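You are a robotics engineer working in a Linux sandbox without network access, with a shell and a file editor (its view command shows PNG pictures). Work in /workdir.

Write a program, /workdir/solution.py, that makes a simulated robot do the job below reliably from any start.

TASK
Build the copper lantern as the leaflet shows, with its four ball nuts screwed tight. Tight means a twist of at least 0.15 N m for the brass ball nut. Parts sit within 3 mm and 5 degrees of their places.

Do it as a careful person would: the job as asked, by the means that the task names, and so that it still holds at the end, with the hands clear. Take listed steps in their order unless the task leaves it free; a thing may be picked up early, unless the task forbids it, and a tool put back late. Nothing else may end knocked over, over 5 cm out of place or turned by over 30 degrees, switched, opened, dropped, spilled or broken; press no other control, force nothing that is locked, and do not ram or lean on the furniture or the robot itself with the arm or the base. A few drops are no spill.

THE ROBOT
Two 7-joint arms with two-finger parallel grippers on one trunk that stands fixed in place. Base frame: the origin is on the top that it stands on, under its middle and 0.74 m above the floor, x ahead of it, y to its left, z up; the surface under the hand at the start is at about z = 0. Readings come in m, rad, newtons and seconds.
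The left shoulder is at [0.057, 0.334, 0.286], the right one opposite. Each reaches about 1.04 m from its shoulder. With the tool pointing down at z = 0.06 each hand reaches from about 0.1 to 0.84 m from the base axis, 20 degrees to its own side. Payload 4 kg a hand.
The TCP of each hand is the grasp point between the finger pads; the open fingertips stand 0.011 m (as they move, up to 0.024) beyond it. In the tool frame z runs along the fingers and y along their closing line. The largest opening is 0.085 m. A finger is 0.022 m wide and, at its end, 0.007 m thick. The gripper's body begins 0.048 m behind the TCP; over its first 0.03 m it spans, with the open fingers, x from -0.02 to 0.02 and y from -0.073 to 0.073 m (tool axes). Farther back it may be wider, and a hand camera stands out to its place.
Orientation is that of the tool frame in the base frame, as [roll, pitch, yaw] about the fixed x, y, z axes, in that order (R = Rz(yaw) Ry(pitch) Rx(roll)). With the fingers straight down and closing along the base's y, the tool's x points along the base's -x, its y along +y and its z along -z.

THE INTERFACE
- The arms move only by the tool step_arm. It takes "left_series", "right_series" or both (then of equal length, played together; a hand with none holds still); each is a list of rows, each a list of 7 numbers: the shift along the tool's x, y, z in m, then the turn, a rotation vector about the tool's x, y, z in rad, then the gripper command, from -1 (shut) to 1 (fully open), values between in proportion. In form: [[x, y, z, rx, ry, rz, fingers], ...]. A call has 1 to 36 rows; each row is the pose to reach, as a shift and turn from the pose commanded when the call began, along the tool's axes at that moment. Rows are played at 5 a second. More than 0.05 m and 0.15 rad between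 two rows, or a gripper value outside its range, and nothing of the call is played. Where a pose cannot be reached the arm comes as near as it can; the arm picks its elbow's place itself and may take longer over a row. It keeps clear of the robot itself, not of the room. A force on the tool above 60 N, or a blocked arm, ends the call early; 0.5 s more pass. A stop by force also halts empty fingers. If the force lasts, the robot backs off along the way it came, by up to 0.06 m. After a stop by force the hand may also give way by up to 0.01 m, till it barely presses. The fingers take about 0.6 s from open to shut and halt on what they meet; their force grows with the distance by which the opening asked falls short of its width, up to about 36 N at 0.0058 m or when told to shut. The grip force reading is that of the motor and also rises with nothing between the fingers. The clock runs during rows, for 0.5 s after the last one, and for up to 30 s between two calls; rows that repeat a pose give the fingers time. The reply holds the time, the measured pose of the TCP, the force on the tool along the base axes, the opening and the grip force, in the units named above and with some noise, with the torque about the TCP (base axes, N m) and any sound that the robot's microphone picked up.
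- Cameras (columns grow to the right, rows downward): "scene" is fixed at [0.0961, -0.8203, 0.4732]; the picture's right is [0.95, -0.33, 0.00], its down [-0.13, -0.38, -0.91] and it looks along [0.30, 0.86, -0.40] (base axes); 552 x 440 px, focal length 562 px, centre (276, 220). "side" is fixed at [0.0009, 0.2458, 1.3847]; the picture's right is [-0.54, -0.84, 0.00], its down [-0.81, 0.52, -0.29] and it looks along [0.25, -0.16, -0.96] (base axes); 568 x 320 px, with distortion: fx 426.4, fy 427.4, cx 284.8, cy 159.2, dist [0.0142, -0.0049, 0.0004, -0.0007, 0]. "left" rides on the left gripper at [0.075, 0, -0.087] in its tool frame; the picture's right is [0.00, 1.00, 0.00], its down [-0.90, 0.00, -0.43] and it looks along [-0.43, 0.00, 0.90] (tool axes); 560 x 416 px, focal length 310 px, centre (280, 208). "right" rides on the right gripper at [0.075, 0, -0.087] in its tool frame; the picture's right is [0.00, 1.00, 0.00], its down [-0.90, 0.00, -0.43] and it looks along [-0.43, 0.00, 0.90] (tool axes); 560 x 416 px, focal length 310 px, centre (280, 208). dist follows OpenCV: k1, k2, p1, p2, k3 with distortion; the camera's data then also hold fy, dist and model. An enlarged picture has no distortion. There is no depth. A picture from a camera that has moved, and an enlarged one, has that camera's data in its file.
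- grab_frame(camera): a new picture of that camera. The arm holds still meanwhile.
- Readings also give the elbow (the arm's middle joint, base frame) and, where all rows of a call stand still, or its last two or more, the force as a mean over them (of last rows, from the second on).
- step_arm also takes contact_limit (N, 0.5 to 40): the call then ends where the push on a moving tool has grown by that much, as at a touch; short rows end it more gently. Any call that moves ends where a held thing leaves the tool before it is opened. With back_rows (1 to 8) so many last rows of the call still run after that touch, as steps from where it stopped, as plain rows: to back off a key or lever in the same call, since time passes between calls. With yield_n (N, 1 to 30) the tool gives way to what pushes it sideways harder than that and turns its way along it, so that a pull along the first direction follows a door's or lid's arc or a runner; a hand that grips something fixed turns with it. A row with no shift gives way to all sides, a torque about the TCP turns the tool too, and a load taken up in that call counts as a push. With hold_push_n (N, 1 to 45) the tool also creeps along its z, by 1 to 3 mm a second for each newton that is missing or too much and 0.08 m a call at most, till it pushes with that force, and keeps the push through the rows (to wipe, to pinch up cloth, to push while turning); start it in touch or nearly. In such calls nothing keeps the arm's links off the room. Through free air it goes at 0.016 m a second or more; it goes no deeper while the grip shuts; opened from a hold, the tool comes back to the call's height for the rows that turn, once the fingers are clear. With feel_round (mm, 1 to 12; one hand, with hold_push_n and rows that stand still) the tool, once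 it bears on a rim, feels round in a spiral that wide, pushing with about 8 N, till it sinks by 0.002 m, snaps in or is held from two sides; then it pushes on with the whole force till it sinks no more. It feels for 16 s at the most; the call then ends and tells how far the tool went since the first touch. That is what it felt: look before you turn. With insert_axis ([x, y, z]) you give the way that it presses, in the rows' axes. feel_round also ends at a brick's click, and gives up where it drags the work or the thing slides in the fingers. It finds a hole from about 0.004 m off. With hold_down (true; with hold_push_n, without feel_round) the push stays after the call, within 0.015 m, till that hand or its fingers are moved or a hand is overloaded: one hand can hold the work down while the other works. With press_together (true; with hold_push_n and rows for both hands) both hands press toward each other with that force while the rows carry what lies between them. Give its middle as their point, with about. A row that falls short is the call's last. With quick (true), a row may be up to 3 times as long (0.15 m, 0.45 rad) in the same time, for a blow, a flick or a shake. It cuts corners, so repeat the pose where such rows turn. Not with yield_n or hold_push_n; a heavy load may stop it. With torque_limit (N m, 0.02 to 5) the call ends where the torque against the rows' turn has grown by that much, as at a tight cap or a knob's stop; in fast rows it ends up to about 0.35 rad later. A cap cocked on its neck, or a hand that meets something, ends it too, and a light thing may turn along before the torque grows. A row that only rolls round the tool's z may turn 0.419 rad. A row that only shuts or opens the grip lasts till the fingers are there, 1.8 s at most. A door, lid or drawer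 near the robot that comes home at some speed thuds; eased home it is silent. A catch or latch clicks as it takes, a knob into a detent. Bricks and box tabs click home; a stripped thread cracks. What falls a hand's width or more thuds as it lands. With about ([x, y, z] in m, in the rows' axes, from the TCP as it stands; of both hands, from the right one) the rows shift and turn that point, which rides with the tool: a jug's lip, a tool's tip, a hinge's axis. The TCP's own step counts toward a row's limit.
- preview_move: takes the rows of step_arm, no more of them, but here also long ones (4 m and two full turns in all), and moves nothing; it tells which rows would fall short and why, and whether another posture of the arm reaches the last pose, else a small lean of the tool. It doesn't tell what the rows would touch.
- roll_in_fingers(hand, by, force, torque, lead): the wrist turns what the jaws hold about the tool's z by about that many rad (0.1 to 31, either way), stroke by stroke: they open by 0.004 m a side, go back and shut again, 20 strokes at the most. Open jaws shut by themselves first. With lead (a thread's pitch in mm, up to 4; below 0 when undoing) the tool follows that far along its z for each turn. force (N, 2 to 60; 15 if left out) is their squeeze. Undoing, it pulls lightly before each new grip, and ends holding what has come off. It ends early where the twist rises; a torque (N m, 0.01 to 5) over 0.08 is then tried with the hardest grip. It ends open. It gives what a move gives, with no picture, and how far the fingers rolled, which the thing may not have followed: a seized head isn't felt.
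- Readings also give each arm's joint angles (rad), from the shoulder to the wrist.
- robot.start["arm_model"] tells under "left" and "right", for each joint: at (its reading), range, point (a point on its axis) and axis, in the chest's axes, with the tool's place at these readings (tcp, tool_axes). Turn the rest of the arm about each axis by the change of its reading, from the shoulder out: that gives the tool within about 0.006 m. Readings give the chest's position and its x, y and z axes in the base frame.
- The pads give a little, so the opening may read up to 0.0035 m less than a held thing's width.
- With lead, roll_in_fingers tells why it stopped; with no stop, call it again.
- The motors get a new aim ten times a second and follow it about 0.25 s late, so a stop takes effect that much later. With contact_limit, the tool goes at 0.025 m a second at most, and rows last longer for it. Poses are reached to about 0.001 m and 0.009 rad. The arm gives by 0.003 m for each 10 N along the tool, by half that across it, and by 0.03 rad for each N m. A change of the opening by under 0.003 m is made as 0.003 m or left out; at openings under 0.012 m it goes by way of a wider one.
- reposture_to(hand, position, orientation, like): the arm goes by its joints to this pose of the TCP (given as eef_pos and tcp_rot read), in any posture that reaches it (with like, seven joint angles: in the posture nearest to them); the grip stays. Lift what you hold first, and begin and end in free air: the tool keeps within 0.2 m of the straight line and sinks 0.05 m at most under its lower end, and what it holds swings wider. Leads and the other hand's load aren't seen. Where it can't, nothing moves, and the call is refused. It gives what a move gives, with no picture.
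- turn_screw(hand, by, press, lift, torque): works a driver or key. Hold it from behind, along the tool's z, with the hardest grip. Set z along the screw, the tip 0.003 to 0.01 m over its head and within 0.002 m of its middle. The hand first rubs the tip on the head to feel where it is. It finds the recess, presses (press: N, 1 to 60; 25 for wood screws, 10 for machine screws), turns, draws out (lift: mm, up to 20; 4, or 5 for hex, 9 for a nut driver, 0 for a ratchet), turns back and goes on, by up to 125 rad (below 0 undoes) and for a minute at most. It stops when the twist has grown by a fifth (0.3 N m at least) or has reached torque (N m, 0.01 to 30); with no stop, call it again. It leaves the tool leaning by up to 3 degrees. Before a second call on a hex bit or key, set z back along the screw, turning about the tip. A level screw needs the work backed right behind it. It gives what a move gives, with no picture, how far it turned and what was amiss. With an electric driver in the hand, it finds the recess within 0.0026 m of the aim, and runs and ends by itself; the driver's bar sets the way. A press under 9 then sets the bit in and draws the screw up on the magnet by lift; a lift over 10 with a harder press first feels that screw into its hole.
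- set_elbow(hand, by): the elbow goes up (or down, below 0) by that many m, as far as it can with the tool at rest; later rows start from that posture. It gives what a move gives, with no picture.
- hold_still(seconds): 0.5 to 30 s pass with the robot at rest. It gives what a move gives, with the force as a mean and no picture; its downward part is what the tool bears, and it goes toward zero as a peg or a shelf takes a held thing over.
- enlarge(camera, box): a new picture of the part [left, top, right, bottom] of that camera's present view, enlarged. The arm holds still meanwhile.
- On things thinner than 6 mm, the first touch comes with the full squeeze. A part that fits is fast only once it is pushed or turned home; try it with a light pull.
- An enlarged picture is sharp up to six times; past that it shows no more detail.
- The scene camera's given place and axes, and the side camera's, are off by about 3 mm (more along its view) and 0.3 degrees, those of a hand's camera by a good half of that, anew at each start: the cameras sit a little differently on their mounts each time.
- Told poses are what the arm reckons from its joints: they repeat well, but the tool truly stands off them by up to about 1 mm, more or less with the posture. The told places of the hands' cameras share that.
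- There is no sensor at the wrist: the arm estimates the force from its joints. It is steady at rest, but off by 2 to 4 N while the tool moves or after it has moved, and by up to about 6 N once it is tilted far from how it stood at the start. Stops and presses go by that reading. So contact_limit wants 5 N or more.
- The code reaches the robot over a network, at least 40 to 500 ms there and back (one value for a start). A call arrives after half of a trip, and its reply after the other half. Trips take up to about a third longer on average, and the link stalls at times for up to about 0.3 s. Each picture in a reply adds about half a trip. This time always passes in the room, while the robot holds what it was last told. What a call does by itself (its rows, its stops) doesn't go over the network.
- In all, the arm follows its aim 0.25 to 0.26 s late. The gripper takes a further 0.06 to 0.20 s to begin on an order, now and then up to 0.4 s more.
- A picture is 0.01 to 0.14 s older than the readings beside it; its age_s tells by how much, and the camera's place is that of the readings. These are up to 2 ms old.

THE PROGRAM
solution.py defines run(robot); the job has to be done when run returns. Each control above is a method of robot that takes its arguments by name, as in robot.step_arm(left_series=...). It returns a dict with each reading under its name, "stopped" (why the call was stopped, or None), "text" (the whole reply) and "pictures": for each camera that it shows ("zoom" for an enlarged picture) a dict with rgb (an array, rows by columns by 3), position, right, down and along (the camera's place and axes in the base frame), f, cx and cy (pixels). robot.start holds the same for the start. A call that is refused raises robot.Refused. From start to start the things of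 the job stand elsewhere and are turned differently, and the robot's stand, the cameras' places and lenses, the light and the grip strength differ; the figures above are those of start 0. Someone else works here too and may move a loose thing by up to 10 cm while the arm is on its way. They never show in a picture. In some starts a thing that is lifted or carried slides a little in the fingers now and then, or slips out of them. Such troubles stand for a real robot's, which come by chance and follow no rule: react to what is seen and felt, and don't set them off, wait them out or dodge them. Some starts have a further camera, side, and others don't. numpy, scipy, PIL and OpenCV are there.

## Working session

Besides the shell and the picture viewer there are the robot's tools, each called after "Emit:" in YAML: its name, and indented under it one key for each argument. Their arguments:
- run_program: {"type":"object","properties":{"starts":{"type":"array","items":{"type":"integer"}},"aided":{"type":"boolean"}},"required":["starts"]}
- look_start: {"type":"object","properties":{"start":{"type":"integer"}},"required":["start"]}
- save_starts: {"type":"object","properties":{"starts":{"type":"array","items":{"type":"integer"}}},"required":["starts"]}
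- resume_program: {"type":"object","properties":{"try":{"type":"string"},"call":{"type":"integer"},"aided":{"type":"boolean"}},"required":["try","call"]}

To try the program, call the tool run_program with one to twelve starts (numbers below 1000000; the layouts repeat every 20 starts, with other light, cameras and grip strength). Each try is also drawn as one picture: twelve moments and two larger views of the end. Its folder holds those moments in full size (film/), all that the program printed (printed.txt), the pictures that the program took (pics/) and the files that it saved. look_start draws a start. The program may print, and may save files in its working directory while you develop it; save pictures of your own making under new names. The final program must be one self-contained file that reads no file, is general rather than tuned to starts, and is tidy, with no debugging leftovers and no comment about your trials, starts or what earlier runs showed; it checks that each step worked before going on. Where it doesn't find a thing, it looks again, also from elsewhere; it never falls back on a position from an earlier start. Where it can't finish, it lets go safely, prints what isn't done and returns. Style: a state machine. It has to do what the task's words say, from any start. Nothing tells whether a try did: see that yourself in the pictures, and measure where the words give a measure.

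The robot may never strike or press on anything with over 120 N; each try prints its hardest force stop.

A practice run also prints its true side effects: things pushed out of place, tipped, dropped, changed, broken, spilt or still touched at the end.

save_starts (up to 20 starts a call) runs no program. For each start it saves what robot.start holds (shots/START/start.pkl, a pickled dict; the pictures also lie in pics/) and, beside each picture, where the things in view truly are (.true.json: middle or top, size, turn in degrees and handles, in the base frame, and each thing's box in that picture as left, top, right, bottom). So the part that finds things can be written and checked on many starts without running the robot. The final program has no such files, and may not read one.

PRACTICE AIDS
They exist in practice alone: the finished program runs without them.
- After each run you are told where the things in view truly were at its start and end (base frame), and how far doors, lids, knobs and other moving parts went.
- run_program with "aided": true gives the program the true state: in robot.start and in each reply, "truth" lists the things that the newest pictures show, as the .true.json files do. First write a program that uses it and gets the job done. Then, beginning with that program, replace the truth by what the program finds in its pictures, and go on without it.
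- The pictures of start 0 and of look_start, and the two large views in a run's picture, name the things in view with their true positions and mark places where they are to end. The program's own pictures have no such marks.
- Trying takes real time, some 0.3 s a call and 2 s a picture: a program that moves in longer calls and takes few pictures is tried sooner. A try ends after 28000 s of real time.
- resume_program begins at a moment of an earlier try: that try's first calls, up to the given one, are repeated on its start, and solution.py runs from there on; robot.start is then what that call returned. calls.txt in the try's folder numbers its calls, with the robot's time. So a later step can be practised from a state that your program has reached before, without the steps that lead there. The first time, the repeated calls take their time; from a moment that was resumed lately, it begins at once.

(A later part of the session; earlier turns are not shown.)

```bash
cd /workdir; cat src/e_world.py
```

```text
# ---------------------------------------------------------------- the leaflet

ALL_ROUND = np.arange(24) * np.pi / 12
LEANS = np.radians([0, 10, -10, 20, -20, 30, -30, 40, -40])
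CLEAR_HEIGHT = 0.175        # whatever travels keeps above this
THREAD = 6.5 * MM           # how far a nut runs down its rod


class Job:
    """One step of the leaflet: where its parts go and how they are handled (given in mm).

    `seats` are (x, y, z, yaw) on the base, and `entry` is how far above its seat a part can first
    touch. `grips` are (x, y, fingertip height, heading) on the part, across `width`.
    """

    def __init__(self, shape, seats, entry, width, grips, squeeze=0.0, may_lean=True):
        self.shape, self.entry, self.width, self.squeeze = shape, entry * MM, width * MM, squeeze * MM
        self.seats = [upright(x * MM, y * MM, z * MM, yaw) for x, y, z, yaw in seats]
        self.grip_places, self.leans = grips, LEANS if may_lean else LEANS[:1]
        self.straddle = self.width + 16 * MM
        self.turns = np.arange(0, 6.2, shape.period) if shape.period else ALL_ROUND

    def grips(self, lean):
        """Poses of the tool in the part's frame."""
        pad, corner = 6 * MM, 11 * MM * abs(np.sin(lean))
        back = pose((0, 0, pad - fingertip_reach(self.width)))
        return [tool_pose((x * MM, y * MM, tip * MM + pad * np.cos(lean) + corner), heading, lean) @ back
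                for x, y, tip, heading in self.grip_places]


def all_round(tip):
    return [(0, 0, tip, heading) for heading in ALL_ROUND]


LEAFLET = [
    Job(HOLDER, [(0, 0, 20, 0)], 5, 47.2, all_round(13)),
    Job(TEA_LIGHT, [(0, 0, 47.5, 0)], 9, 38, all_round(10.5), squeeze=35, may_lean=False),
    Job(POST, [(x, y, 26, 0) for x, y in RODS], 119, 15, all_round(67)),
    Job(PANE, [(52 * np.sin(a), -52 * np.cos(a), 14, a) for a in QUARTERS], 11, 4.6,
        [(0, 0, 78, heading) for heading in (0, np.pi)]),
    Job(FRAME, [(0, 0, 126, 0)], 19, 29,
        [(51 * np.sin(a), -51 * np.cos(a), -6, a + flip) for a in QUARTERS for flip in (0, np.pi)]),
    Job(NUT, [(*RODS[k], 136, 0) for k in (0, 2, 1, 3)], 9, 25.4, all_round(2.5), may_lean=False),
    Job(ROOF, [(0, 0, 129, 0)], 7, 18, all_round(50)),
]
JOBS = {job.shape: job for job in LEAFLET}


# ---------------------------------------------------------------- what is on the table

TABLE_CORNER = np.array([-0.08, -0.8, 0.0])
TABLE_CELLS = np.mgrid[-0.08:0.70:0.003, -0.8:0.62:0.003].reshape(2, -1).T
VOXEL, VOXEL_COUNTS = 0.008, (98, 178, 38)
FOUND = 0.45                # least share of a thing's edges that pictures from afar have to bear out
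ROWS = {POST: (POST_RACK, 52 * MM, 32 * MM), PANE: (PANE_RACK, 48 * MM, 0)}


class Thing:
    """A part or a rack. A fitted part has a `seat` on the base and the `plan` that brought it there."""

    def __init__(self, shape, T):
        self.shape, self.T = shape, T
        self.seat = self.plan = None
        self.checked = self.tight = self.astray = False
        self.stagings = self.touch_ups = 0

    @property
    def corners(self):
        return apply(self.T, self.shape.corners)

    def gap(self, points):
        local = apply(inv(self.T), points)
        return np.min([solid.gap(local) for solid in self.shape.solids], axis=0)

    def covers(self, cells, margin):
        """Which cells of the table lie within a margin of its outline, seen from above."""
        outline = ConvexHull(self.corners[:, :2]).equations
        return (cells @ outline[:, :2].T + outline[:, 2]).max(axis=1) < margin


def best_row(matches, spacing):
    """The row of four evenly spaced places that the matches bear out best, or None."""
    places, shares = np.array([m.T[:2, 3] for m in matches]), np.array([m.share for m in matches])
    rows = [a + np.outer(first + np.arange(4), unit(b - a) * spacing)
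            for a, b in itertools.permutations(places, 2) if abs(norm(b - a) - spacing) < 5 * MM
            for first in (-2, -1, 0)]
    return max(rows, default=None,
               key=lambda row: (shares * np.maximum(1 - (norm(row[:, None] - places) / 0.012) ** 2, 0)).max(1).sum())


def crowding(gap):
    return (max(0.016 - gap, 0) / 0.01) ** 2


class World:
    """The things found so far, and the room that unknown things may take up."""

    def __init__(self):
        self.base, self.things, self.mistaken = None, [], []
        self.room = None

    def all_of(self, shape):
        return [thing for thing in self.things if thing.shape is shape]

    def loose(self, shape):
        """The parts that may be taken next; one that lies askew on the lantern comes before all others."""
        things = [thing for thing in self.all_of(shape) if thing.seat is None]
        return [thing for thing in things if thing.astray] or things

    def fitted(self):
        return [thing for thing in self.things if thing.seat is not None]

    def free_seats(self, job):
        taken = [thing.seat for thing in self.all_of(job.shape) if thing.seat is not None]
        return [seat for seat in job.seats if all(apart(seat, other) > 0.01 for other in taken)]

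    def bodies(self, but=()):
        return [(thing.shape.solids, thing.T, 0.7 * MM) for thing in self.things if thing not in but]

    def move_base(self, T):
        self.base.T = T
        for thing in self.fitted():
            thing.T = T @ thing.seat

    def lantern(self):
        """The base with all that is fitted, as one shape. Panes have play, so they only hide."""
        edges, solids = [BASE.edges], list(BASE.solids)
        for thing in self.fitted():
            rows = thing.shape.edges if thing.shape is FRAME else thing.shape.edges[::2]
            solids += [Solid(apply(thing.seat, solid.corners) / MM) for solid in thing.shape.solids]
            if thing.shape is not PANE:
                edges.append(placed(rows, thing.seat))
        edges = np.vstack(edges)
        bold = np.arange(len(edges)) % (len(edges) // 150) == 0
        return Shape("lantern", [edges[bold]], [edges[~bold]], solids, BASE.period, "any", round_spots(62, 25, 8))

    # ------------------------------------------------------------ taking stock

    def places(self, shape):
        """Where a part of this shape could stand: on the free table, or on its own rack."""
        cells, heights = TABLE_CELLS, np.zeros(len(TABLE_CELLS))
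        for thing in self.things:
            if thing.shape is POST_RACK and shape in (NUT, POST) or thing.shape is PANE_RACK and shape is PANE:
                heights[thing.covers(cells, 0)] = shape.stored_at
            elif thing.shape is FRAME_REST and shape is FRAME:
                heights[thing.covers(cells, 0.02)] = shape.stored_at
            else:
                heights[thing.covers(cells, 0.005)] = np.nan
        if shape in (POST, PANE, FRAME) and not self.all_of({POST: POST_RACK, PANE: PANE_RACK}.get(shape, FRAME_REST)):
            heights += shape.stored_at
        return np.c_[cells, heights][~np.isnan(heights)]

    def find_base(self, views):
        matches = detect(BASE, views, np.c_[TABLE_CELLS, np.zeros(len(TABLE_CELLS))])
        if not matches or matches[0].share < FOUND:
            raise Trouble("the lantern base was not found")
        self.base = Thing(BASE, matches[0].T)
        self.things = [self.base]

    def find_lantern(self, views):
        """Finds the base again, with whatever it carries by now."""
        lantern, before = self.lantern(), grounded(self.base.T)
        cells = TABLE_CELLS[norm(TABLE_CELLS - before[:2, 3]) < 0.15]
        found = detect(lantern, views, np.c_[cells, np.zeros(len(cells))])[:1]
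        starts = [before] + [m.T @ upright(yaw=a) for m in found for a in QUARTERS]
        nearest = sorted(views, key=lambda view: apart(view.camera, starts[-1]))[:4]
        best = max((fit(lantern, T, nearest, resting_doubt(BASE)) for T in starts),
                   key=lambda m: m.share - 0.02 * abs(wrap(yaw_of(m.T) - yaw_of(before))))
        if best.share < FOUND:
            raise Trouble("the lantern was not found")
        self.move_base(best.T)

    def find_parts(self, views):
        """Forgets the loose parts and finds them anew."""
        self.things = [t for t in self.things if t.shape not in JOBS or t.seat is not None or t.astray]
        for shape in (FRAME, ROOF, PANE, POST, HOLDER, TEA_LIGHT, NUT):
            if self.free_seats(JOBS[shape]):
                self.find(shape, views)

    def find(self, shape, views):
        missing = len(self.free_seats(JOBS[shape]))
        matches = [m for m in detect(shape, views, self.places(shape), self.bodies(), missing) if m.share > FOUND]
        if shape in ROWS and not self.all_of(ROWS[shape][0]):
            self.find_rack(shape, matches, views)
        for match in matches:
            match.share -= 0.1 * sum(t.shape is shape and apart(t.T, match.T) < 0.008 for t in self.mistaken)
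            match.share += 0.2 * self.in_rack(shape, match.T)
        matches = sorted((m for m in matches if m.share > FOUND + 0.08), key=lambda m: -m.share)
        self.things += [Thing(shape, m.T) for m in matches[:missing]]
        if shape is FRAME and matches and not self.all_of(FRAME_REST):
            self.find_frame_rest(matches[0].T, views)

    def in_rack(self, shape, T):
        """Whether a part at this pose stands in one of its rack's four places."""
        if shape not in ROWS:
            return False
        rack, spacing, offset = ROWS[shape]
        places = [(-offset, k * spacing, 0) for k in (-1.5, -0.5, 0.5, 1.5)]
        return any(norm(apply(t.T, places)[:, :2] - T[:2, 3]).min() < 0.008 for t in self.all_of(rack))

    def find_rack(self, shape, matches, views):
        """Adds the rack under a row of parts."""
        rack, spacing, offset = ROWS[shape]
        row = best_row(matches, spacing) if len(matches) > 1 else None
        if row is None:
            return
        x, y = row[-1] - row[0]
        guesses = [upright(*row.mean(axis=0), 0, np.arctan2(y, x) + a) @ pose((offset, 0, 0)) for a in QUARTERS[1::2]]
        best = max((locate(rack, T, views, (3 * MM, 3 * MM, 0, 0, 0, 0.04), resting_doubt(rack), step=1.5 * MM)
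                    for T in guesses), key=lambda m: m.share)
        self.things.append(Thing(rack, best.T))

    def find_frame_rest(self, T, views):
        """The frame lies on a bar that runs across its window one way or the other."""
        def bare(rest):
            spots = apply(rest, [(0, y * MM, 12 * MM) for y in (-28, -22, 22, 28)])
            return sum(view.sample(view.colour("table"), view.project(spots)).sum()
                       for view in views if view.shows(view.project(spots)).all())

        self.things.append(Thing(FRAME_REST, min((upright(*T[:2, 3], 0, yaw_of(T) + a) for a in QUARTERS[:2]),
                                                 key=bare)))

    def map_room(self, views):
        """Whatever no camera saw through, down to the table or to a known thing, counts as taken.

        The tall things are leaflets, whose faces slope away from the robot.
        """
        centres = TABLE_CORNER + VOXEL * (np.indices(VOXEL_COUNTS).reshape(3, -1).T + 0.5)
        known = [solid.corners for solid in STAND] + [apply(thing.T, solid.corners)
                                                      for thing in self.things for solid in thing.shape.solids]
        free = np.zeros(len(centres), bool)
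        for view in views:
            explained = view.colour("table").astype(np.uint8)
            for corners in known:
                if apply(inv(view.camera), corners)[:, 2].min() > 0.03:
                    cv2.fillConvexPoly(explained, cv2.convexHull(view.project(corners).astype(np.int32)), 1)
            explained = cv2.morphologyEx(explained, cv2.MORPH_CLOSE, np.ones((7, 7), np.uint8))
            free |= view.sample(explained * view.clear, view.project(centres)) > 0
        taken = np.logical_and.accumulate(~free.reshape(VOXEL_COUNTS), axis=2)
        tall = taken[..., round(0.15 / VOXEL)]
        slopes = 3 + 2.1 * ndimage.distance_transform_edt(tall, sampling=(1, 10))
        taken[tall] &= np.arange(VOXEL_COUNTS[2]) < slopes[tall, None]
        self.room = VOXEL * (ndimage.distance_transform_edt(~taken) - ndimage.distance_transform_edt(taken) - 0.5)

    # ------------------------------------------------------------ clearance

    def stranger_gap(self, points):
        index = ((points - TABLE_CORNER) / VOXEL).astype(int)
        index = index[((index >= 0) & (index < VOXEL_COUNTS)).all(axis=1)]
        return self.room[tuple(index.T)].min(initial=1)

    def tightness(self, tool, opening, taken):
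        """How crowded the hand is at a pose: 0 with room to spare, infinite where it would touch."""
        points = apply(tool, hand_skin(round(opening / MM)))
        low = points[points[:, 2] < 0.23]
        gaps = [np.inf if points[:, 2].min() > 1.5 * MM else 0]
        gaps += [solid.gap(points[::3]).min() - 0.008 for solid in STAND if solid.gap(tool[:3, 3]) < 0.3]
        for thing in self.things:
            near = low[norm(low[:, :2] - thing.T[:2, 3]) < thing.shape.radius + 0.02]
            near = near[near[:, 2] < thing.corners[:, 2].max() + 0.02]
            gap = thing.gap(near).min(initial=1)
            gaps.append(gap + 0.012 if thing is taken and gap > 2 * MM else gap)
        if min(gaps) < 1.0 * MM:
            return np.inf
        return sum(map(crowding, gaps)) + 2 * crowding(max(self.stranger_gap(points) - 0.01, -0.04))


# ---------------------------------------------------------------- planning

DETOUR = 5                  # the cost of setting a part down on the way


class Plan:
    """Which arm takes which part by which grip, and where it goes: a seat, or a spot on the table."""

    def __init__(self, cost, arm, thing, grip, goal, seat):
        self.cost, self.arm, self.thing, self.grip, self.goal, self.seat = cost, arm, thing, grip, goal, seat
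        self.origin = None


def overhead(foot, grip):
    """The tool's pose with the part straight above `foot`, at travelling height."""
    return raised(foot, CLEAR_HEIGHT - foot[2, 3] + 8 * MM * (grip[2, 3] < 0.02)) @ grip


def viewpoint(foot, grip):
    """Where the goal is looked at from; a part that is held off its middle is moved out of the view."""
    aside = (foot @ grip)[:3, 1] * inv(grip)[1, 3]
    return shifted(overhead(foot, grip), 2.6 * aside)


class Planner:
    """Weighs the ways of moving one of a job's parts."""

    def __init__(self, world, arms, job):
        self.world, self.arms, self.job, self.known = world, arms, job, {}

    def cost(self, arm, foot, grip, taken=None):
        """What speaks against this arm holding a part at `foot`."""
        tool = foot @ grip
        key = (tool.round(4) + 0.0).tobytes()
        if (arm, key) not in self.known:
            high = [overhead(foot, grip)] + ([] if taken else [viewpoint(foot, grip)])
            self.known[arm, key] = max(arm.strain(T) for T in [tool] + high)
            if self.job.shape is NUT and not taken:
                self.known[arm, key] += abs(arm.posture(tool)[0][6])
        if self.known[arm, key] < np.inf and key not in self.known:
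            self.known[key] = self.world.tightness(tool, self.job.straddle, taken)
        return self.known[arm, key] + self.known.get(key, 0)

    def plans(self, goals, lean, extra):
        """The best way to one of the goals, which are (pose, seat) pairs, for each good grip."""
        plans = []
        for arm, thing in itertools.product(self.arms, self.world.loose(self.job.shape) if goals else []):
            picks = sorted(((self.cost(arm, thing.T, grip, thing), grip) for grip in self.job.grips(lean)),
                           key=lambda pick: pick[0])
            for pick_cost, grip in picks[:8]:
                if pick_cost == np.inf:
                    break
                ways = [(self.cost(arm, T @ upright(yaw=turn), grip)
                         + 0.05 * abs(wrap(yaw_of(T) + turn - yaw_of(thing.T))), T @ upright(yaw=turn), seat)
                        for T, seat in goals for turn in self.job.turns]
                cost, goal, seat = min(ways, key=lambda way: way[0])
                if cost < np.inf:
                    cost += pick_cost + extra + 2 * DETOUR * thing.stagings * (seat is None)
                    plans.append(Plan(cost, arm, thing, grip, goal, seat))
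        return plans

    def free_spots(self, arms):
        """Roomy places on the table from which one of the arms takes a part with ease, best first."""
        cells = np.mgrid[0.12:0.56:0.02, -0.44:0.45:0.02].reshape(2, -1).T
        points = np.c_[cells, np.full(len(cells), 0.004)]
        others = [thing.gap(points) for thing in self.world.things] + [solid.gap(points) for solid in STAND]
        room = np.min(others + [[self.world.stranger_gap(point[None]) for point in points]], axis=0)
        scores = np.minimum(room - self.job.shape.radius, 0.06) - 0.05 * norm(cells - self.world.base.T[:2, 3])
        easy = np.any([np.abs(norm(cells - arm.shoulder[:2]) - 0.46) < 0.16 for arm in arms], axis=0)
        scores[~easy | (room < self.job.shape.radius + 0.015)] = -np.inf
        return [upright(*cells[k]) for k in peaks(cells, scores, 0.05, 12)]

    def staging_goals(self):
        """Spots where a part can be set down, to be taken from there straight to its seat."""
        seats = [self.world.base.T @ seat @ upright(yaw=turn)
                 for seat in self.world.free_seats(self.job) for turn in self.job.turns]
        fitters = [arm for arm in self.arms
                   if any(self.cost(arm, T, grip) < 6 for T in seats for grip in self.job.grips(0)[:8])]
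        return [(T, None) for T in self.free_spots(fitters)] if fitters else []

    def best_first(self):
        """Yields the plans by cost; leaning grips and detours are only worked out when they are needed."""
        goals = {False: [(self.world.base.T @ seat, seat) for seat in self.world.free_seats(self.job)]}
        kinds = [(4 * abs(lean), lean, False) for lean in self.job.leans]
        if self.job.shape not in (PANE, FRAME):
            kinds += [(4 * abs(lean) + DETOUR, lean, True) for lean in LEANS]
        plans = []
        for least, lean, staged in sorted(kinds):
            while plans and plans[0].cost < least + 1.5:
                yield plans.pop(0)
            if staged not in goals:
                goals[staged] = self.staging_goals()
            plans = sorted(plans + self.plans(goals[staged], lean, least), key=lambda plan: plan.cost)
        yield from plans
```

```bash
cd /workdir; cat src/d_arm.py; cat w/mk.sh; cat w/harness.py
```

```text
# ---------------------------------------------------------------- arms

UPPER_ARM, FOREARM, HAND_LENGTH = 0.4208, 0.3143, 0.31
WIDEST = 0.085
LONGEST_CALL = 36
SETTLING_ROWS = 4
PITCH = 1 * MM


def tool_pose(position, heading, lean=0.0):
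    """Fingers down, the camera standing out toward `heading`, the fingers leaning that way too."""
    return upright(*position, heading) @ pose(turn=(np.pi, 0, 0)) @ pose(turn=(0, lean, 0))


def heading_of(tool):
    return np.arctan2(tool[0, 1], -tool[1, 1])


def lean_of(tool):
    return np.arctan2(tool[2, 0], -tool[2, 2])


def blend(start, end, share):
    return shifted(start @ pose(turn=share * turn_of(inv(start) @ end)), share * (end - start)[:3, 3])


def straight(start, end, stride=0.04):
    """Poses along the straight way from one pose to another."""
    count = int(max(norm((end - start)[:3, 3]) / stride, norm(turn_of(inv(start) @ end)) / 0.12)) + 1
    return [blend(start, end, k / count) for k in range(1, count + 1)]


def nearest_on(path, T):
    """The pose on a path that lies nearest to T."""
    options = []
    for a, b in zip(path, path[1:]):
        way = b[:3, 3] - a[:3, 3]
        options.append(blend(a, b, np.clip((T - a)[:3, 3] @ way / max(way @ way, 1e-12), 0, 1)))
    return min(options, key=lambda option: mismatch(option, T))


def mismatch(A, B):
    """One length for how far two poses differ in place and turn."""
    return norm(A[:3, 3] - B[:3, 3]) + 0.1 * norm(turn_of(inv(A) @ B))


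class Arm:
    """One arm with its gripper and camera. `at` is the measured pose and `aim` the commanded one."""

    def __init__(self, robot, side):
        self.robot, self.side = robot, side
        self.sign = 1 if side == "left" else -1
        self.shoulder = np.array([0.057, 0.334 * self.sign, 0.286])
        self.read(robot.start)
        self.aim, self.asked = self.at, WIDEST
        self.lens = Lens(robot.start["pictures"][side], self.at)
        self.parking = tool_pose((0.33, 0.55 * self.sign, 0.38), -self.sign * (np.pi / 2 - 0.2))

    def read(self, reply):
        turn = Rotation.from_euler("xyz", reply[self.side + "_tcp_rot"]).as_rotvec()
        self.at = pose(reply[self.side + "_eef_pos"], turn)
        self.opening = reply[self.side + "_grip_width"]
        self.joints = np.array(reply[self.side + "_joint angles"])
        return reply

    # ------------------------------------------------------------ reach

    def posture(self, tool):
        """Joint angles for a pose with the elbow on top, and the span from shoulder to wrist."""
        wrist = tool[:3, 3] - HAND_LENGTH * tool[:3, 2] - self.shoulder
        azimuth, span = np.arctan2(wrist[1], wrist[0]), norm(wrist)
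        elbow = np.arccos(np.clip((span ** 2 - UPPER_ARM ** 2 - FOREARM ** 2) / (2 * UPPER_ARM * FOREARM), -1, 1))
        lift = np.arccos(wrist[2] / span) - np.arctan2(FOREARM * np.sin(elbow), UPPER_ARM + FOREARM * np.cos(elbow))
        hand = inv(upright(yaw=azimuth) @ pose(turn=(0, lift + elbow, 0))) @ tool
        swivel = wrap(np.arctan2(hand[1, 2], hand[0, 2]), np.pi)
        hand = upright(yaw=-swivel) @ hand
        bend, roll = np.arctan2(hand[0, 2], hand[2, 2]), np.arctan2(-hand[1, 0], -hand[1, 1])
        return np.array([-azimuth, lift, 0, elbow, swivel, bend, roll]) * ([self.sign, 1] * 4)[:7], span

    def strain(self, tool):
        """How near a pose comes to the arm's limits: 0 at ease, infinite out of reach."""
        joints, span = self.posture(tool)
        spare = np.array([(span - 0.252) / 0.03, (0.722 - span) / 0.04, (1.95 - abs(joints[5])) / 0.3,
                          (2.85 - abs(joints[6])) / 0.4, (1.3 - abs(joints[4])) / 0.8, (2.1 - abs(joints[0])) / 0.3])
        return np.inf if spare.min() < 0 else (np.maximum(1 - spare, 0) ** 2).sum()

    def way(self, start, end):
        """A path through free air that keeps off the shoulder and never winds the wrist past its stop."""
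        ends = []
        for tool in (start, end):
            x, y, _ = tool[:3, 3] - HAND_LENGTH * tool[:3, 2] - self.shoulder
            azimuth = np.arctan2(y, x)
            ends.append((np.hypot(x, y), azimuth, tool[2, 3], wrap(heading_of(tool) - azimuth), lean_of(tool)))
        first, last = np.array(ends)
        if start is self.aim:
            first[3] = wrap(first[3] + self.sign * self.joints[6]) - self.sign * self.joints[6]
        sweep, nearest = last[1] - first[1], min(first[0], last[0], 0.32)

        def between(share):
            radius, azimuth, z, twist, lean = first + (last - first) * share
            radius = max(radius * np.cos(sweep / 2) / max(np.cos((share - 0.5) * sweep), 1e-3), nearest)
            tool = tool_pose((0, 0, z), azimuth + twist, lean)
            tool[:2, 3] = self.shoulder[:2] + radius * np.array([np.cos(azimuth), np.sin(azimuth)])
            return shifted(tool, HAND_LENGTH * tool[:3, 2] * (1, 1, 0))

        for count in itertools.count(2, 2):
            shares = np.linspace(0, 1, count + 1)[1:-1]
            path = [between(s - np.sin(2 * np.pi * s) / (4 * np.pi)) for s in shares] + [end]
            steps = [inv(a) @ b for a, b in zip([start] + path, path)]
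            if all(norm(D[:3, 3]) < 0.047 and norm(turn_of(D)) < 0.145 for D in steps) or count > 200:
                return path

    def can_follow(self, stations):
        """Asks the robot whether the arm gets through these poses, one after the other."""
        ways = [self.way(a, b) for a, b in zip([self.aim] + stations, stations)]
        path = [T for way in ways for T in way[::-(len(way) // (LONGEST_CALL // len(ways)) + 1)][::-1]]
        try:
            reply = self.robot.preview_move(**{self.side + "_series": self.rows(path)})
        except self.robot.Refused:
            return True
        return "every row is in reach" in reply["text"]

    # ------------------------------------------------------------ moves

    def rows(self, path):
        steps = [inv(self.aim) @ T for T in path]
        return [[*D[:3, 3].tolist(), *turn_of(D).tolist(), 2 * self.asked / WIDEST - 1] for D in steps]

    def play(self, path, **options):
        """Follows a list of poses; returns why the arm stopped early, or None."""
        while path:
            rows = list(itertools.takewhile(lambda row: norm(row[3:6]) < 3, self.rows(path[:LONGEST_CALL])))
            played, path = [self.aim] + path[:len(rows)], path[len(rows):]
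            reply = self.read(self.robot.step_arm(**{self.side + "_series": rows}, **options))
            self.aim = nearest_on(played, self.at) if reply["stopped"] else played[-1]
            if mismatch(self.aim, self.at) > 0.012:
                self.aim = self.at
                return reply["stopped"] or "the arm fell short"
            if reply["stopped"]:
                return reply["stopped"]
        return None

    def follow(self, path, **options):
        stop = self.play(path, **options)
        if stop:
            raise Trouble(f"{self.side} arm: {stop}")

    def settle_at(self, tool):
        """At rest in free air the tool follows its aim closely, so what remains is a slip in `aim`."""
        slip = mismatch(self.aim, self.at)
        self.aim = blend(self.aim, self.at, 1 if slip > 2 * MM else 0.3)
        if slip > 2 * MM:
            self.follow(straight(self.aim, tool) + [tool] * SETTLING_ROWS)

    def swing(self, tool):
        """Goes through free air and comes to rest."""
        self.follow(self.way(self.aim, tool) + [tool] * SETTLING_ROWS)
        self.settle_at(tool)

    def slide(self, tool, stride=0.03):
        """Goes straight and comes to rest."""
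        self.follow(straight(self.aim, tool, stride) + [tool] * SETTLING_ROWS)
        self.settle_at(tool)

    def nudge(self, by):
        self.follow([shifted(self.aim, by)] * SETTLING_ROWS)

    def feel(self, path, force):
        """Follows a path until the hand meets this force; returns whether it did."""
        stop = self.play(path + path[-1:] * SETTLING_ROWS, contact_limit=force)
        if stop and "as much as was asked" not in stop:
            raise Trouble(f"{self.side} arm: {stop}")
        return bool(stop)

    def rise_to(self, z):
        """Goes straight up, gently at first."""
        if z > self.aim[2, 3] + 0.002:
            eased = raised(self.aim, min(z - self.aim[2, 3], 0.016))
            self.follow(straight(self.aim, eased, 0.0045) + straight(eased, raised(eased, z - eased[2, 3]), 0.025))

    def grip(self, opening):
        self.asked = opening
        self.follow([self.aim] * 4)

    def roll(self, by, torque):
        """Turns a nut on; returns how far the fingers rolled and whether they met the torque."""
        reply = self.read(self.robot.roll_in_fingers(hand=self.side, by=by, force=20, torque=torque, lead=PITCH / MM))
        self.aim, self.asked = self.at, self.opening
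        return reply["fingers rolled"], "the torque asked" in (reply["stopped"] or "")

    def park(self):
        """Goes out of the other arm's way, and puts the elbow back on top."""
        if mismatch(self.aim, self.parking) < 0.01:
            return
        self.swing(self.parking)
        if np.abs(self.joints - self.posture(self.parking)[0]).max() > 0.6:
            self.unwind()

    def unwind(self):
        self.read(self.robot.reposture_to(
            hand=self.side, position=self.parking[:3, 3].tolist(), like=self.posture(self.parking)[0].tolist(),
            orientation=Rotation.from_matrix(self.parking[:3, :3]).as_euler("xyz").tolist()))
        self.read(self.robot.hold_still(seconds=1))
        self.aim = self.at

    def look(self, points=None, margin=0.01):
        """A picture of the hand camera, enlarged round some points if they are given."""
        whole = self.lens.size
        corner, size = np.zeros(2), whole
        if points is not None:
            seen = apply(inv(self.at @ self.lens.mount @ self.lens.error), points)
            depths = np.maximum(seen[:, 2:], 0.03)
            low = np.clip(((seen[:, :2] - margin) / depths).min(axis=0) * self.lens.f + whole / 2, 0, whole)
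            high = np.clip(((seen[:, :2] + margin) / depths).max(axis=0) * self.lens.f + whole / 2, 0, whole)
            size = whole * np.clip(((high - low) / whole).max(), 1 / 5, 1)
            corner = np.clip((low + high - size) / 2, 0, whole - size)
        reply = self.robot.enlarge(camera=self.side, box=[round(v) for v in (*corner, *(corner + size))])
        return View(reply["pictures"]["zoom"], self.lens, self.at, max(self.opening, 7 * MM))
#!/bin/bash
# mk.sh [final | run call [extra.py]]
cd /workdir
if [ "$1" = final ]; then cat src/[a-z]_*.py | grep -v '^ *_log(' > solution.py
else cat src/[a-z]_*.py w/harness.py > solution.py
  [ -n "$2" ] && echo "_RESUME=('$1',$2)" >> solution.py
  [ -n "$3" ] && cat $3 >> solution.py
fi
python3 -m py_compile solution.py && rm -rf __pycache__

# ================= dev harness (never part of the final program)
import pickle as _pk, os as _os, time as _time, traceback as _tb, glob as _glob
np.set_printoptions(precision=2, suppress=True, linewidth=200)
_LOG = []
def _log(*a):
    _LOG.append(' '.join(map(str, a)))
    if _ECHO[0]: print(_LOG[-1])
    else:
        with open('log.txt', 'a') as f: f.write(_LOG[-1] + '\n')
_ECHO = [False]
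_SHARED = {k: v for k, v in globals().items() if isinstance(v, Shape)}
_SHARED.update({'job%d' % i: j for i, j in enumerate(LEAFLET)})
class _P(_pk.Pickler):
    def persistent_id(s, o):
        if isinstance(o, (_Rec, _Replay)): return 'robot'
        if isinstance(o, (Shape, Job)):
            for k, v in _SHARED.items():
                if v is o: return k
        if isinstance(o, State): return 'state:' + o.name
        if isinstance(o, type) and o.__name__ in globals() and globals()[o.__name__] is o: return 'class:' + o.__name__
class _U(_pk.Unpickler):
    def persistent_load(s, k):
        if k.startswith('class:'): return globals()[k[6:]]
        return s.robot if k == 'robot' else State[k[6:]] if k.startswith('state:') else _SHARED[k]
def _load(path, robot):
    u = _U(open(path, 'rb')); u.robot = robot; return u.load()
class _Rec:
    def __init__(s, robot, n=0): s.r, s.n, s.start, s.Refused, s.clock = robot, n, robot.start, robot.Refused, 0; s.save(robot.start, 'start', {})
    def save(s, r, name, kw):
        r = dict(r); r['pictures'] = {k: {**p, 'rgb': cv2.imencode('.png', p['rgb'])[1]} for k, p in (r.get('pictures') or {}).items()}
        with open('rec.pkl', 'ab') as f: _pk.dump((s.n, name, r), f)
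    def __getattr__(s, name):
        def call(**kw):
            s.n += 1
            try: r = getattr(s.r, name)(**kw)
            except s.Refused as e:
                _log('  #%d REFUSED %s %s' % (s.n, name, e)); s.save({'refused': str(e)}, name, kw); raise
            s.clock = r.get('clock', s.clock); s.save(r, name, kw)
            if name in ('roll_in_fingers', 'preview_move') or r.get('stopped') or 'sound' in r['text'] or 'heard' in r['text']:
                t = [l for l in r['text'].split('\n') if not l.startswith(('left_', 'right_', 'chest', 'clock', 'left joints', 'right joints'))]
                if t != ['every row is in reach']: _log('  #%d %s: %s' % (s.n, name, ' | '.join(t).replace('; the commanded pose now lies on the row\'s line, as far along as the tool got', '')[:420]))
            return r
        return call
class _Replay:
    class Refused(Exception): pass
    def __init__(s, folder, n=None):
        s.items = {}; f = open(folder + '/rec.pkl', 'rb'); s.clock = 0
        try:
            while True: k, name, r = _pk.load(f); s.items[k] = (name, r)
        except EOFError: pass
        s.n = min(s.items) if n is None else n; s.start = s.get(min(s.items))
    def get(s, k):
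        r = dict(s.items[k][1]); r['pictures'] = {c: {**p, 'rgb': cv2.imdecode(p['rgb'], 1)} for c, p in r['pictures'].items()}; return r
    def __getattr__(s, name):
        def call(**kw):
            k = s.n + 1
            while k in s.items and s.items[k][0] != name and s.items[k][0] in ('step_arm', 'preview_move'): k += 1
            if k not in s.items: raise KeyboardInterrupt('end of record')
            if s.items[k][0] != name: return s.get(max(j for j in s.items if j <= s.n and s.items[j][0] == name))
            s.n = k; r = s.get(k); s.clock = r.get('clock', s.clock)
            if 'refused' in r: raise s.Refused(r['refused'])
            return r
        return call
_DEPTH = [0]; _ROBOT = [None]; _FITS = []
def _watch(fn, quiet=False):
    def g(*a, **k):
        _DEPTH[0] += 1
        try: m = fn(*a, **k)
        finally: _DEPTH[0] -= 1
        if not _DEPTH[0] and not quiet:
            shape, start, views = a[:3]; A = views[0].tool[:3, :3]
            _log('  #%d %s %s %.2f/%d d' % (_ROBOT[0].n, fn.__name__, shape.name, m.share, m.count), A.T @ (m.T - start)[:3, 3] * 1e3, A.T @ start[:3, :3] @ turn_of(inv(start) @ m.T) * 1e3)
            if _ECHO[0]: _FITS.append((_ROBOT[0].n, shape, start, views, m, a, k))
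        return m
    return g
fit, locate, detect = _watch(fit), _watch(locate), _watch(detect, True)
def _drive(builder, state, robot, save=True, until=None):
    _ROBOT[0] = robot
    while state is not State.DONE:
        if save:
            _os.makedirs('ck', exist_ok=True); room = builder.world.room
            if room is not None: builder.world.room = room.astype(np.float16) if state is State.CHOOSE else None
            _P(open('ck/%04d_%s.pkl' % (robot.n, state.name), 'wb')).dump((builder, state)); builder.world.room = room
        p = builder.plan
        _log('#%d t=%.0f %s' % (robot.n, robot.clock, state.name), *([builder.job.shape.name, p.arm.side, 'cost %.1f lean %.0f' % (p.cost, np.degrees(lean_of(p.grip))), 'staging' * (p.seat is None), p.thing.T[:3, 3] * 1e3] if state is State.APPROACH else []))
        if until and until(builder, state): return state
        state = builder.step(state)
    return state
def _restore(folder, call, robot):
    files = sorted(_glob.glob(folder + '/ck/%04d_*.pkl' % call), key=_os.path.getmtime); builder, state = _load(files[-1], robot)
    if builder.world.room is None:
        fs = [f for f in sorted(_glob.glob(folder + '/ck/*_CHOOSE.pkl')) if int(_os.path.basename(f)[:4]) <= call]
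        if fs: builder.world.room = _load(fs[-1], robot)[0].world.room
    for k, v in dict(stale=False, surveys=1, misses=0).items(): builder.__dict__.setdefault(k, v)
    return builder, state
_print = print
def print(*a):
    _print(*a)
    if not _ECHO[0]:
        with open('log.txt', 'a') as f: f.write('>> ' + ' '.join(map(str, a)) + '\n')
def run(robot):
    resume = globals().get('_RESUME')
    rec = _Rec(robot, resume[1] if resume else 0)
    builder, state = _restore('/workdir/runs/' + resume[0], resume[1], rec) if resume else (Builder(rec), State.SURVEY)
    try:
        if '_experiment' in globals(): _ROBOT[0] = rec; return _experiment(builder, state, rec)
        _drive(builder, state, rec)
    except Exception:
        _log(_tb.format_exc()); raise
```

```bash
cd /workdir; cat src/a_geometry.py; cat src/b_models.py
```

```text
"""Builds the copper lantern with two arms, guided by the hand cameras."""
import enum
import functools
import itertools

import cv2
import numpy as np
from scipy import ndimage
from scipy.optimize import least_squares
from scipy.spatial import ConvexHull
from scipy.spatial.transform import Rotation

MM = 0.001
UP = np.array([0.0, 0.0, 1.0])
QUARTERS = [k * np.pi / 2 for k in range(4)]


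class Trouble(Exception):
    """A step did not work out; the state machine decides how to go on."""


# ---------------------------------------------------------------- poses (4 x 4)

def pose(position=(0, 0, 0), turn=(0, 0, 0)):
    T = np.eye(4)
    T[:3, :3] = Rotation.from_rotvec(np.array(turn, float)).as_matrix()
    T[:3, 3] = position
    return T


def upright(x=0.0, y=0.0, z=0.0, yaw=0.0):
    return pose((x, y, z), (0, 0, yaw))


def inv(T):
    out = np.eye(4)
    out[:3, :3] = T[:3, :3].T
    out[:3, 3] = -T[:3, :3].T @ T[:3, 3]
    return out


def apply(T, points):
    return np.asarray(points, float) @ T[:3, :3].T + T[:3, 3]


def shifted(T, by):
    out = T.copy()
    out[:3, 3] += by
    return out


def raised(T, by):
    return shifted(T, UP * by)


def turn_of(T):
    return Rotation.from_matrix(T[:3, :3]).as_rotvec()


def yaw_of(T):
    return np.arctan2(T[1, 0] - T[0, 1], T[0, 0] + T[1, 1])


def level(T):
    return upright(*T[:3, 3], yaw_of(T))


def grounded(T):
    return upright(*T[:2, 3], 0, yaw_of(T))


def tilt_of(T):
    return np.arccos(np.clip(T[2, 2], -1, 1))


def wrap(angle, period=2 * np.pi):
    return (angle + period / 2) % period - period / 2


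def norm(v):
    return np.linalg.norm(v, axis=-1)


def unit(v):
    return v / np.maximum(norm(v), 1e-12)[..., None]


def apart(A, B):
    """Level distance between two poses."""
    return norm(A[:2, 3] - B[:2, 3])


# ---------------------------------------------------------------- models (drawn in mm)

class Solid:
    """A convex body, for clearances and for what hides what."""

    def __init__(self, corners):
        self.corners = np.array(corners, float) * MM
        hull = ConvexHull(self.corners)
        planes = np.unique(hull.equations.round(6), axis=0)
        self.normals, self.offsets = planes[:, :3], planes[:, 3]
        self.triangles = self.corners[hull.simplices]

    def gap(self, points):
        """Distance of points from the body (never too large), below 0 inside."""
        return (points @ self.normals.T + self.offsets).max(axis=-1)

    def hides(self, eye, points, grown):
        """Which points the body, grown by a margin, hides from the eye."""
        start = self.normals @ eye + self.offsets - grown
        slope = (points - eye) @ self.normals.T
        cross = -start / np.where(np.abs(slope) < 1e-9, 1e-9, slope)
        enter = np.where(slope < -1e-9, cross, 0).max(axis=1)
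        leave = np.where(slope < -1e-9, 1, cross).min(axis=1)
        return enter < np.minimum(leave, 1)

    def skin(self, spacing):
        points = []
        for a, b, c in self.triangles:
            n = int(max(norm(b - a), norm(c - a), norm(c - b)) / spacing) + 1
            i, j = np.triu_indices(n + 1)
            points.append(a + np.outer(i / n, b - a) + np.outer((j - i) / n, c - a))
        points = np.vstack(points)
        return points[np.unique((points / spacing).round(), axis=0, return_index=True)[1]]


def block(half_x, half_y, low, high, at=(0, 0)):
    return Solid([(at[0] + x, at[1] + y, z)
                  for x in (-half_x, half_x) for y in (-half_y, half_y) for z in (low, high)])


def drum(radius, low, high, at=(0, 0), top_at=None):
    angles = np.arange(16) * np.pi / 8
    return Solid([(x + radius * np.cos(a), y + radius * np.sin(a), z)
                  for a in angles for z, (x, y) in ((low, at), (high, top_at or at))])


# An edge is a row per sample: point, tangent and, for the outline of a round body, its radius.

def line(a, b, count, radius=0.0):
    a, b = np.array(a, float), np.array(b, float)
    points = a + np.outer((np.arange(count) + 0.5) / count, b - a)
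    return np.c_[points * MM, np.tile(unit(b - a), (count, 1)), np.full(count, radius * MM)]


def ring(radius, z, count, at=(0, 0)):
    a = (np.arange(count) + 0.5) * 2 * np.pi / count
    points = np.c_[at[0] + radius * np.cos(a), at[1] + radius * np.sin(a), np.full(count, z)]
    return np.c_[points * MM, -np.sin(a), np.cos(a), np.zeros((count, 2))]


def rectangle(half_x, half_y, z, counts, at=(0, 0)):
    x, y = at
    return np.vstack(
        [line((x - half_x, y + s * half_y, z), (x + half_x, y + s * half_y, z), counts[0]) for s in (-1, 1)]
        + [line((x + s * half_x, y - half_y, z), (x + s * half_x, y + half_y, z), counts[1]) for s in (-1, 1)])


def tube(radius, low, high, count, at=(0, 0)):
    return np.vstack([line((*at, low), (*at, high), count, s * radius) for s in (-1, 1)])


def dome(radius, z, count):
    edge = ring(0, z, count)
    edge[:, 6] = radius * MM
    return edge


def placed(edge, T):
    return np.c_[apply(T, edge[:, :3]), edge[:, 3:6] @ T[:3, :3].T, edge[:, 6]]


def round_spots(radius, z, count=4):
    return ring(radius, z, count)[:, :3]


class Shape:
    """Outline, bodies and colour of one kind of thing. Its origin is the middle of its foot.

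    `bold` edges show from afar and `fine` ones only from near by. `period` is the turn about z
    after which it looks the same (0 if round). `spots` are points that show its `colour`.
    """

    def __init__(self, name, bold, fine, solids, period=0.0, colour=None, spots=None, stored_at=0):
        self.name, self.solids, self.period = name, solids, period
        self.bold, self.edges = np.vstack(bold), np.vstack(bold + fine)
        self.colour, self.spots = colour, spots
        self.stored_at = stored_at * MM
        self.corners = np.vstack([s.corners for s in solids])
        self.radius = norm(self.corners[:, :2]).max()
        self.height = self.corners[:, 2].max()
        self.middle = UP * self.height / 2


RODS = [(52, 52), (-52, 52), (-52, -52), (52, -52)]
ROD_TIPS = [edge for at in RODS for edge in (ring(2, 145, 12, at), tube(3, 135.5, 143, 5, at))]

BASE = Shape(
    "lantern base",
    [rectangle(68, 68, 25, (10, 10)), ring(19.5, 25, 12)]
    + [rectangle(43.1, 3.5, 25, (6, 1), (0, s)) for s in (-52, 52)]
    + [rectangle(3.5, 43.1, 25, (1, 6), (s, 0)) for s in (-52, 52)],
    [rectangle(68, 68, 25, (16, 16)), rectangle(68, 68, 0, (8, 8)), ring(19.5, 25, 28)]
    + [rectangle(43.1, 3.5, 25, (8, 2), (0, s)) for s in (-52, 52)]
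    + [rectangle(3.5, 43.1, 25, (2, 8), (s, 0)) for s in (-52, 52)]
    + [tube(2.8, 32, 132, 12, at) for at in RODS] + ROD_TIPS,
    [block(68, 68, 0, 25)] + [drum(3, 25, 145, at) for at in RODS],
    np.pi / 2, "walnut", np.vstack([round_spots(26, 25), round_spots(42, 25, 6)]))

HOLDER = Shape(
    "candle holder",
    [ring(23.5, 36, 32)],
    [ring(23.5, 36, 28), ring(21.1, 36, 48), ring(23.5, 26, 40), ring(17.9, 6.8, 40), ring(17.9, 0.6, 40)],
    [drum(23.5, 26, 36), drum(17.9, 0, 7), drum(6, 7, 26)],
    0, "copper", round_spots(15, 33, 6))

TEA_LIGHT = Shape(
    "tea light",
    [ring(19.1, 18.4, 32)], [ring(19.1, 18.4, 48), ring(19, 0, 40), tube(19, 3, 16, 4)], [drum(19, 0, 18.5)],
    0, "white", round_spots(12, 19, 6))

POST = Shape(
    "post",
    [ring(7.45, 100, 12), ring(4.3, 100, 8), tube(7.45, 10, 90, 6)],
    [ring(7.45, 100, 32), ring(4.3, 100, 20), tube(7.45, 8, 92, 18), ring(7.45, 93.3, 24),
     ring(7.45, 7, 32), ring(7.45, 0, 40)],
    [drum(7.4, 0, 100)],
    0, "metal", np.array([(0, 0, z * MM) for z in (30, 50, 70, 85)]), stored_at=10)

PANE = Shape(
    "pane",
    [rectangle(41.45, 2.2, 110, (10, 1))]
    + [line((x, y, 20), (x, y, 106), 3) for x in (-41.8, 41.8) for y in (-2.4, 2.4)],
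    [rectangle(41.45, 2.2, 110, (12, 0))]
    + [line((s * x, -1.2, z), (s * x, 1.2, z), 12) for s in (-1, 1) for x, z in ((41.45, 110), (41.8, 0.4))]
    + [line((x, -1.4, 105), (x, 1.4, 105), 4) for x in (-41.8, 41.8)]
    + [line((x, y, 3), (x, y, 104), 12) for x in (-41.8, 41.8) for y in (-2.4, 2.4)],
    [block(41.8, 2.4, 0, 110)],
    np.pi, "metal", np.array([(0, 0, z * MM) for z in (40, 60, 80, 100)]), stored_at=6)

FRAME = Shape(
    "top frame",
    [rectangle(65.9, 65.9, 10, (10, 10)), rectangle(37, 37, 10, (6, 6))] + [ring(4.9, 10, 4, at) for at in RODS],
    [rectangle(65.9, 65.9, 10, (22, 22)), rectangle(37, 37, 10, (14, 14)), rectangle(66, 66, 0, (10, 10))]
    + [ring(4.9, 10, 12, at) for at in RODS],
    [block(66, 15, 0, 10, (0, s)) for s in (-51, 51)] + [block(15, 66, 0, 10, (s, 0)) for s in (-51, 51)],
    np.pi / 2, "walnut", round_spots(58, 10, 8), stored_at=12)

NUT = Shape(
    "ball nut",
    [ring(12.9, 14, 24)], [ring(12.9, 14, 56), ring(12.9, 3.7, 48), dome(9, 14.4, 32), ring(9.1, 14, 24)],
    [drum(12.7, 3.7, 14), drum(7, 0, 20)],
    0, "brass", np.vstack([round_spots(5, 20, 3), round_spots(9.5, 14, 5)]), stored_at=10)

VENTS = [placed(ring(3.05, 0, 6), upright(yaw=a) @ pose((21.95 * MM, y * MM, 29.8 * MM), (0, 0.905, 0)))
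         for a in QUARTERS for y in (-8, 0, 8)]

ROOF = Shape(
    "roof",
    [rectangle(39.15, 39.15, 8, (8, 8)), ring(6, 73, 6)]
    + [line((x, y, 8), (x / 5, y / 5, 48), 3) for x in (-39, 39) for y in (-39, 39)],
    [rectangle(39.15, 39.15, 8, (18, 18)), ring(6, 73, 24), ring(9, 70, 20), ring(9, 58, 20), tube(9, 59, 68, 4)]
    + VENTS,
    [Solid([(x, y, z) for x in (-39, 39) for y in (-39, 39) for z in (4, 8)] + [(0, 0, 57.5)]),
     drum(9, 58, 70), drum(6, 70, 73)],
    np.pi / 2, "copper", round_spots(30, 18, 8))

POST_RACK = Shape("post rack", [rectangle(52, 104.5, 10, (10, 18))], [],
                  [block(52, 104.5, 0, 10)] + [drum(3, 10, 40, (-32, y)) for y in (-78, -26, 26, 78)], 2 * np.pi)
PANE_RACK = Shape("pane rack", [rectangle(55, 100, 19, (10, 18))], [], [block(55, 100, 0, 19)], np.pi)
FRAME_REST = Shape("frame rest", [rectangle(8, 36, 12, (1, 14))], [],
                   [block(8, 60, 0, 12)] + [block(60, 8, 0, 12, (0, y)) for y in (-51, 51)], np.pi)

# The robot's own stand: two arm pedestals with their shoulders, and the camera mast.
STAND = ([drum(49, 0, 220, (60, y)) for y in (-330, 330)] + [drum(62, 220, 340, (60, y)) for y in (-330, 330)]
         + [drum(59, 0, 85), block(98, 34, 83, 108, (-17, 0)), drum(23, 100, 800, (2, 0), (-180, 0))])


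def fingertip_reach(opening):
    """How far the fingertips stand beyond the TCP; the fingers swing forward as they shut."""
    return np.sqrt(0.057 ** 2 - (opening / 2 - 0.006) ** 2) - 0.033


def finger_solids(opening):
    half, tip = opening / 2 / MM, fingertip_reach(opening) / MM
    elbow = 63 + 10 * half / 42.5
    pad = [(half, tip), (half + 7.5, tip), (half + 14, tip - 7), (half + 14, tip - 38), (half, tip - 38)]
    link = [(half, tip - 37), (half + 20, tip - 35), (half + 31, tip - 44), (elbow, -62), (elbow, -86), (4, -86)]
    return [Solid([(x, side * y, z) for x in (-width, width) for y, z in outline])
            for side in (-1, 1) for width, outline in ((11, pad), (20, link))]


HAND_BODY = [block(20, 42, -100, -48), drum(39, -180, -96), block(12, 16, -121, -79, (-43, 0)),
             block(18, 14, -119, -79, (83, 0)), block(17, 7, -128, -97, (52, 0)),
             block(25, 47, -168, -135, (59, 0)), drum(47, -360, -180)]


@functools.cache
def hand_skin(opening_mm):
    """Points all over the hand and wrist, in the tool frame."""
    return np.vstack([s.skin(0.005) for s in finger_solids(opening_mm * MM)]
                     + [s.skin(0.009) for s in HAND_BODY[:-1]] + [HAND_BODY[-1].skin(0.02)])
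```

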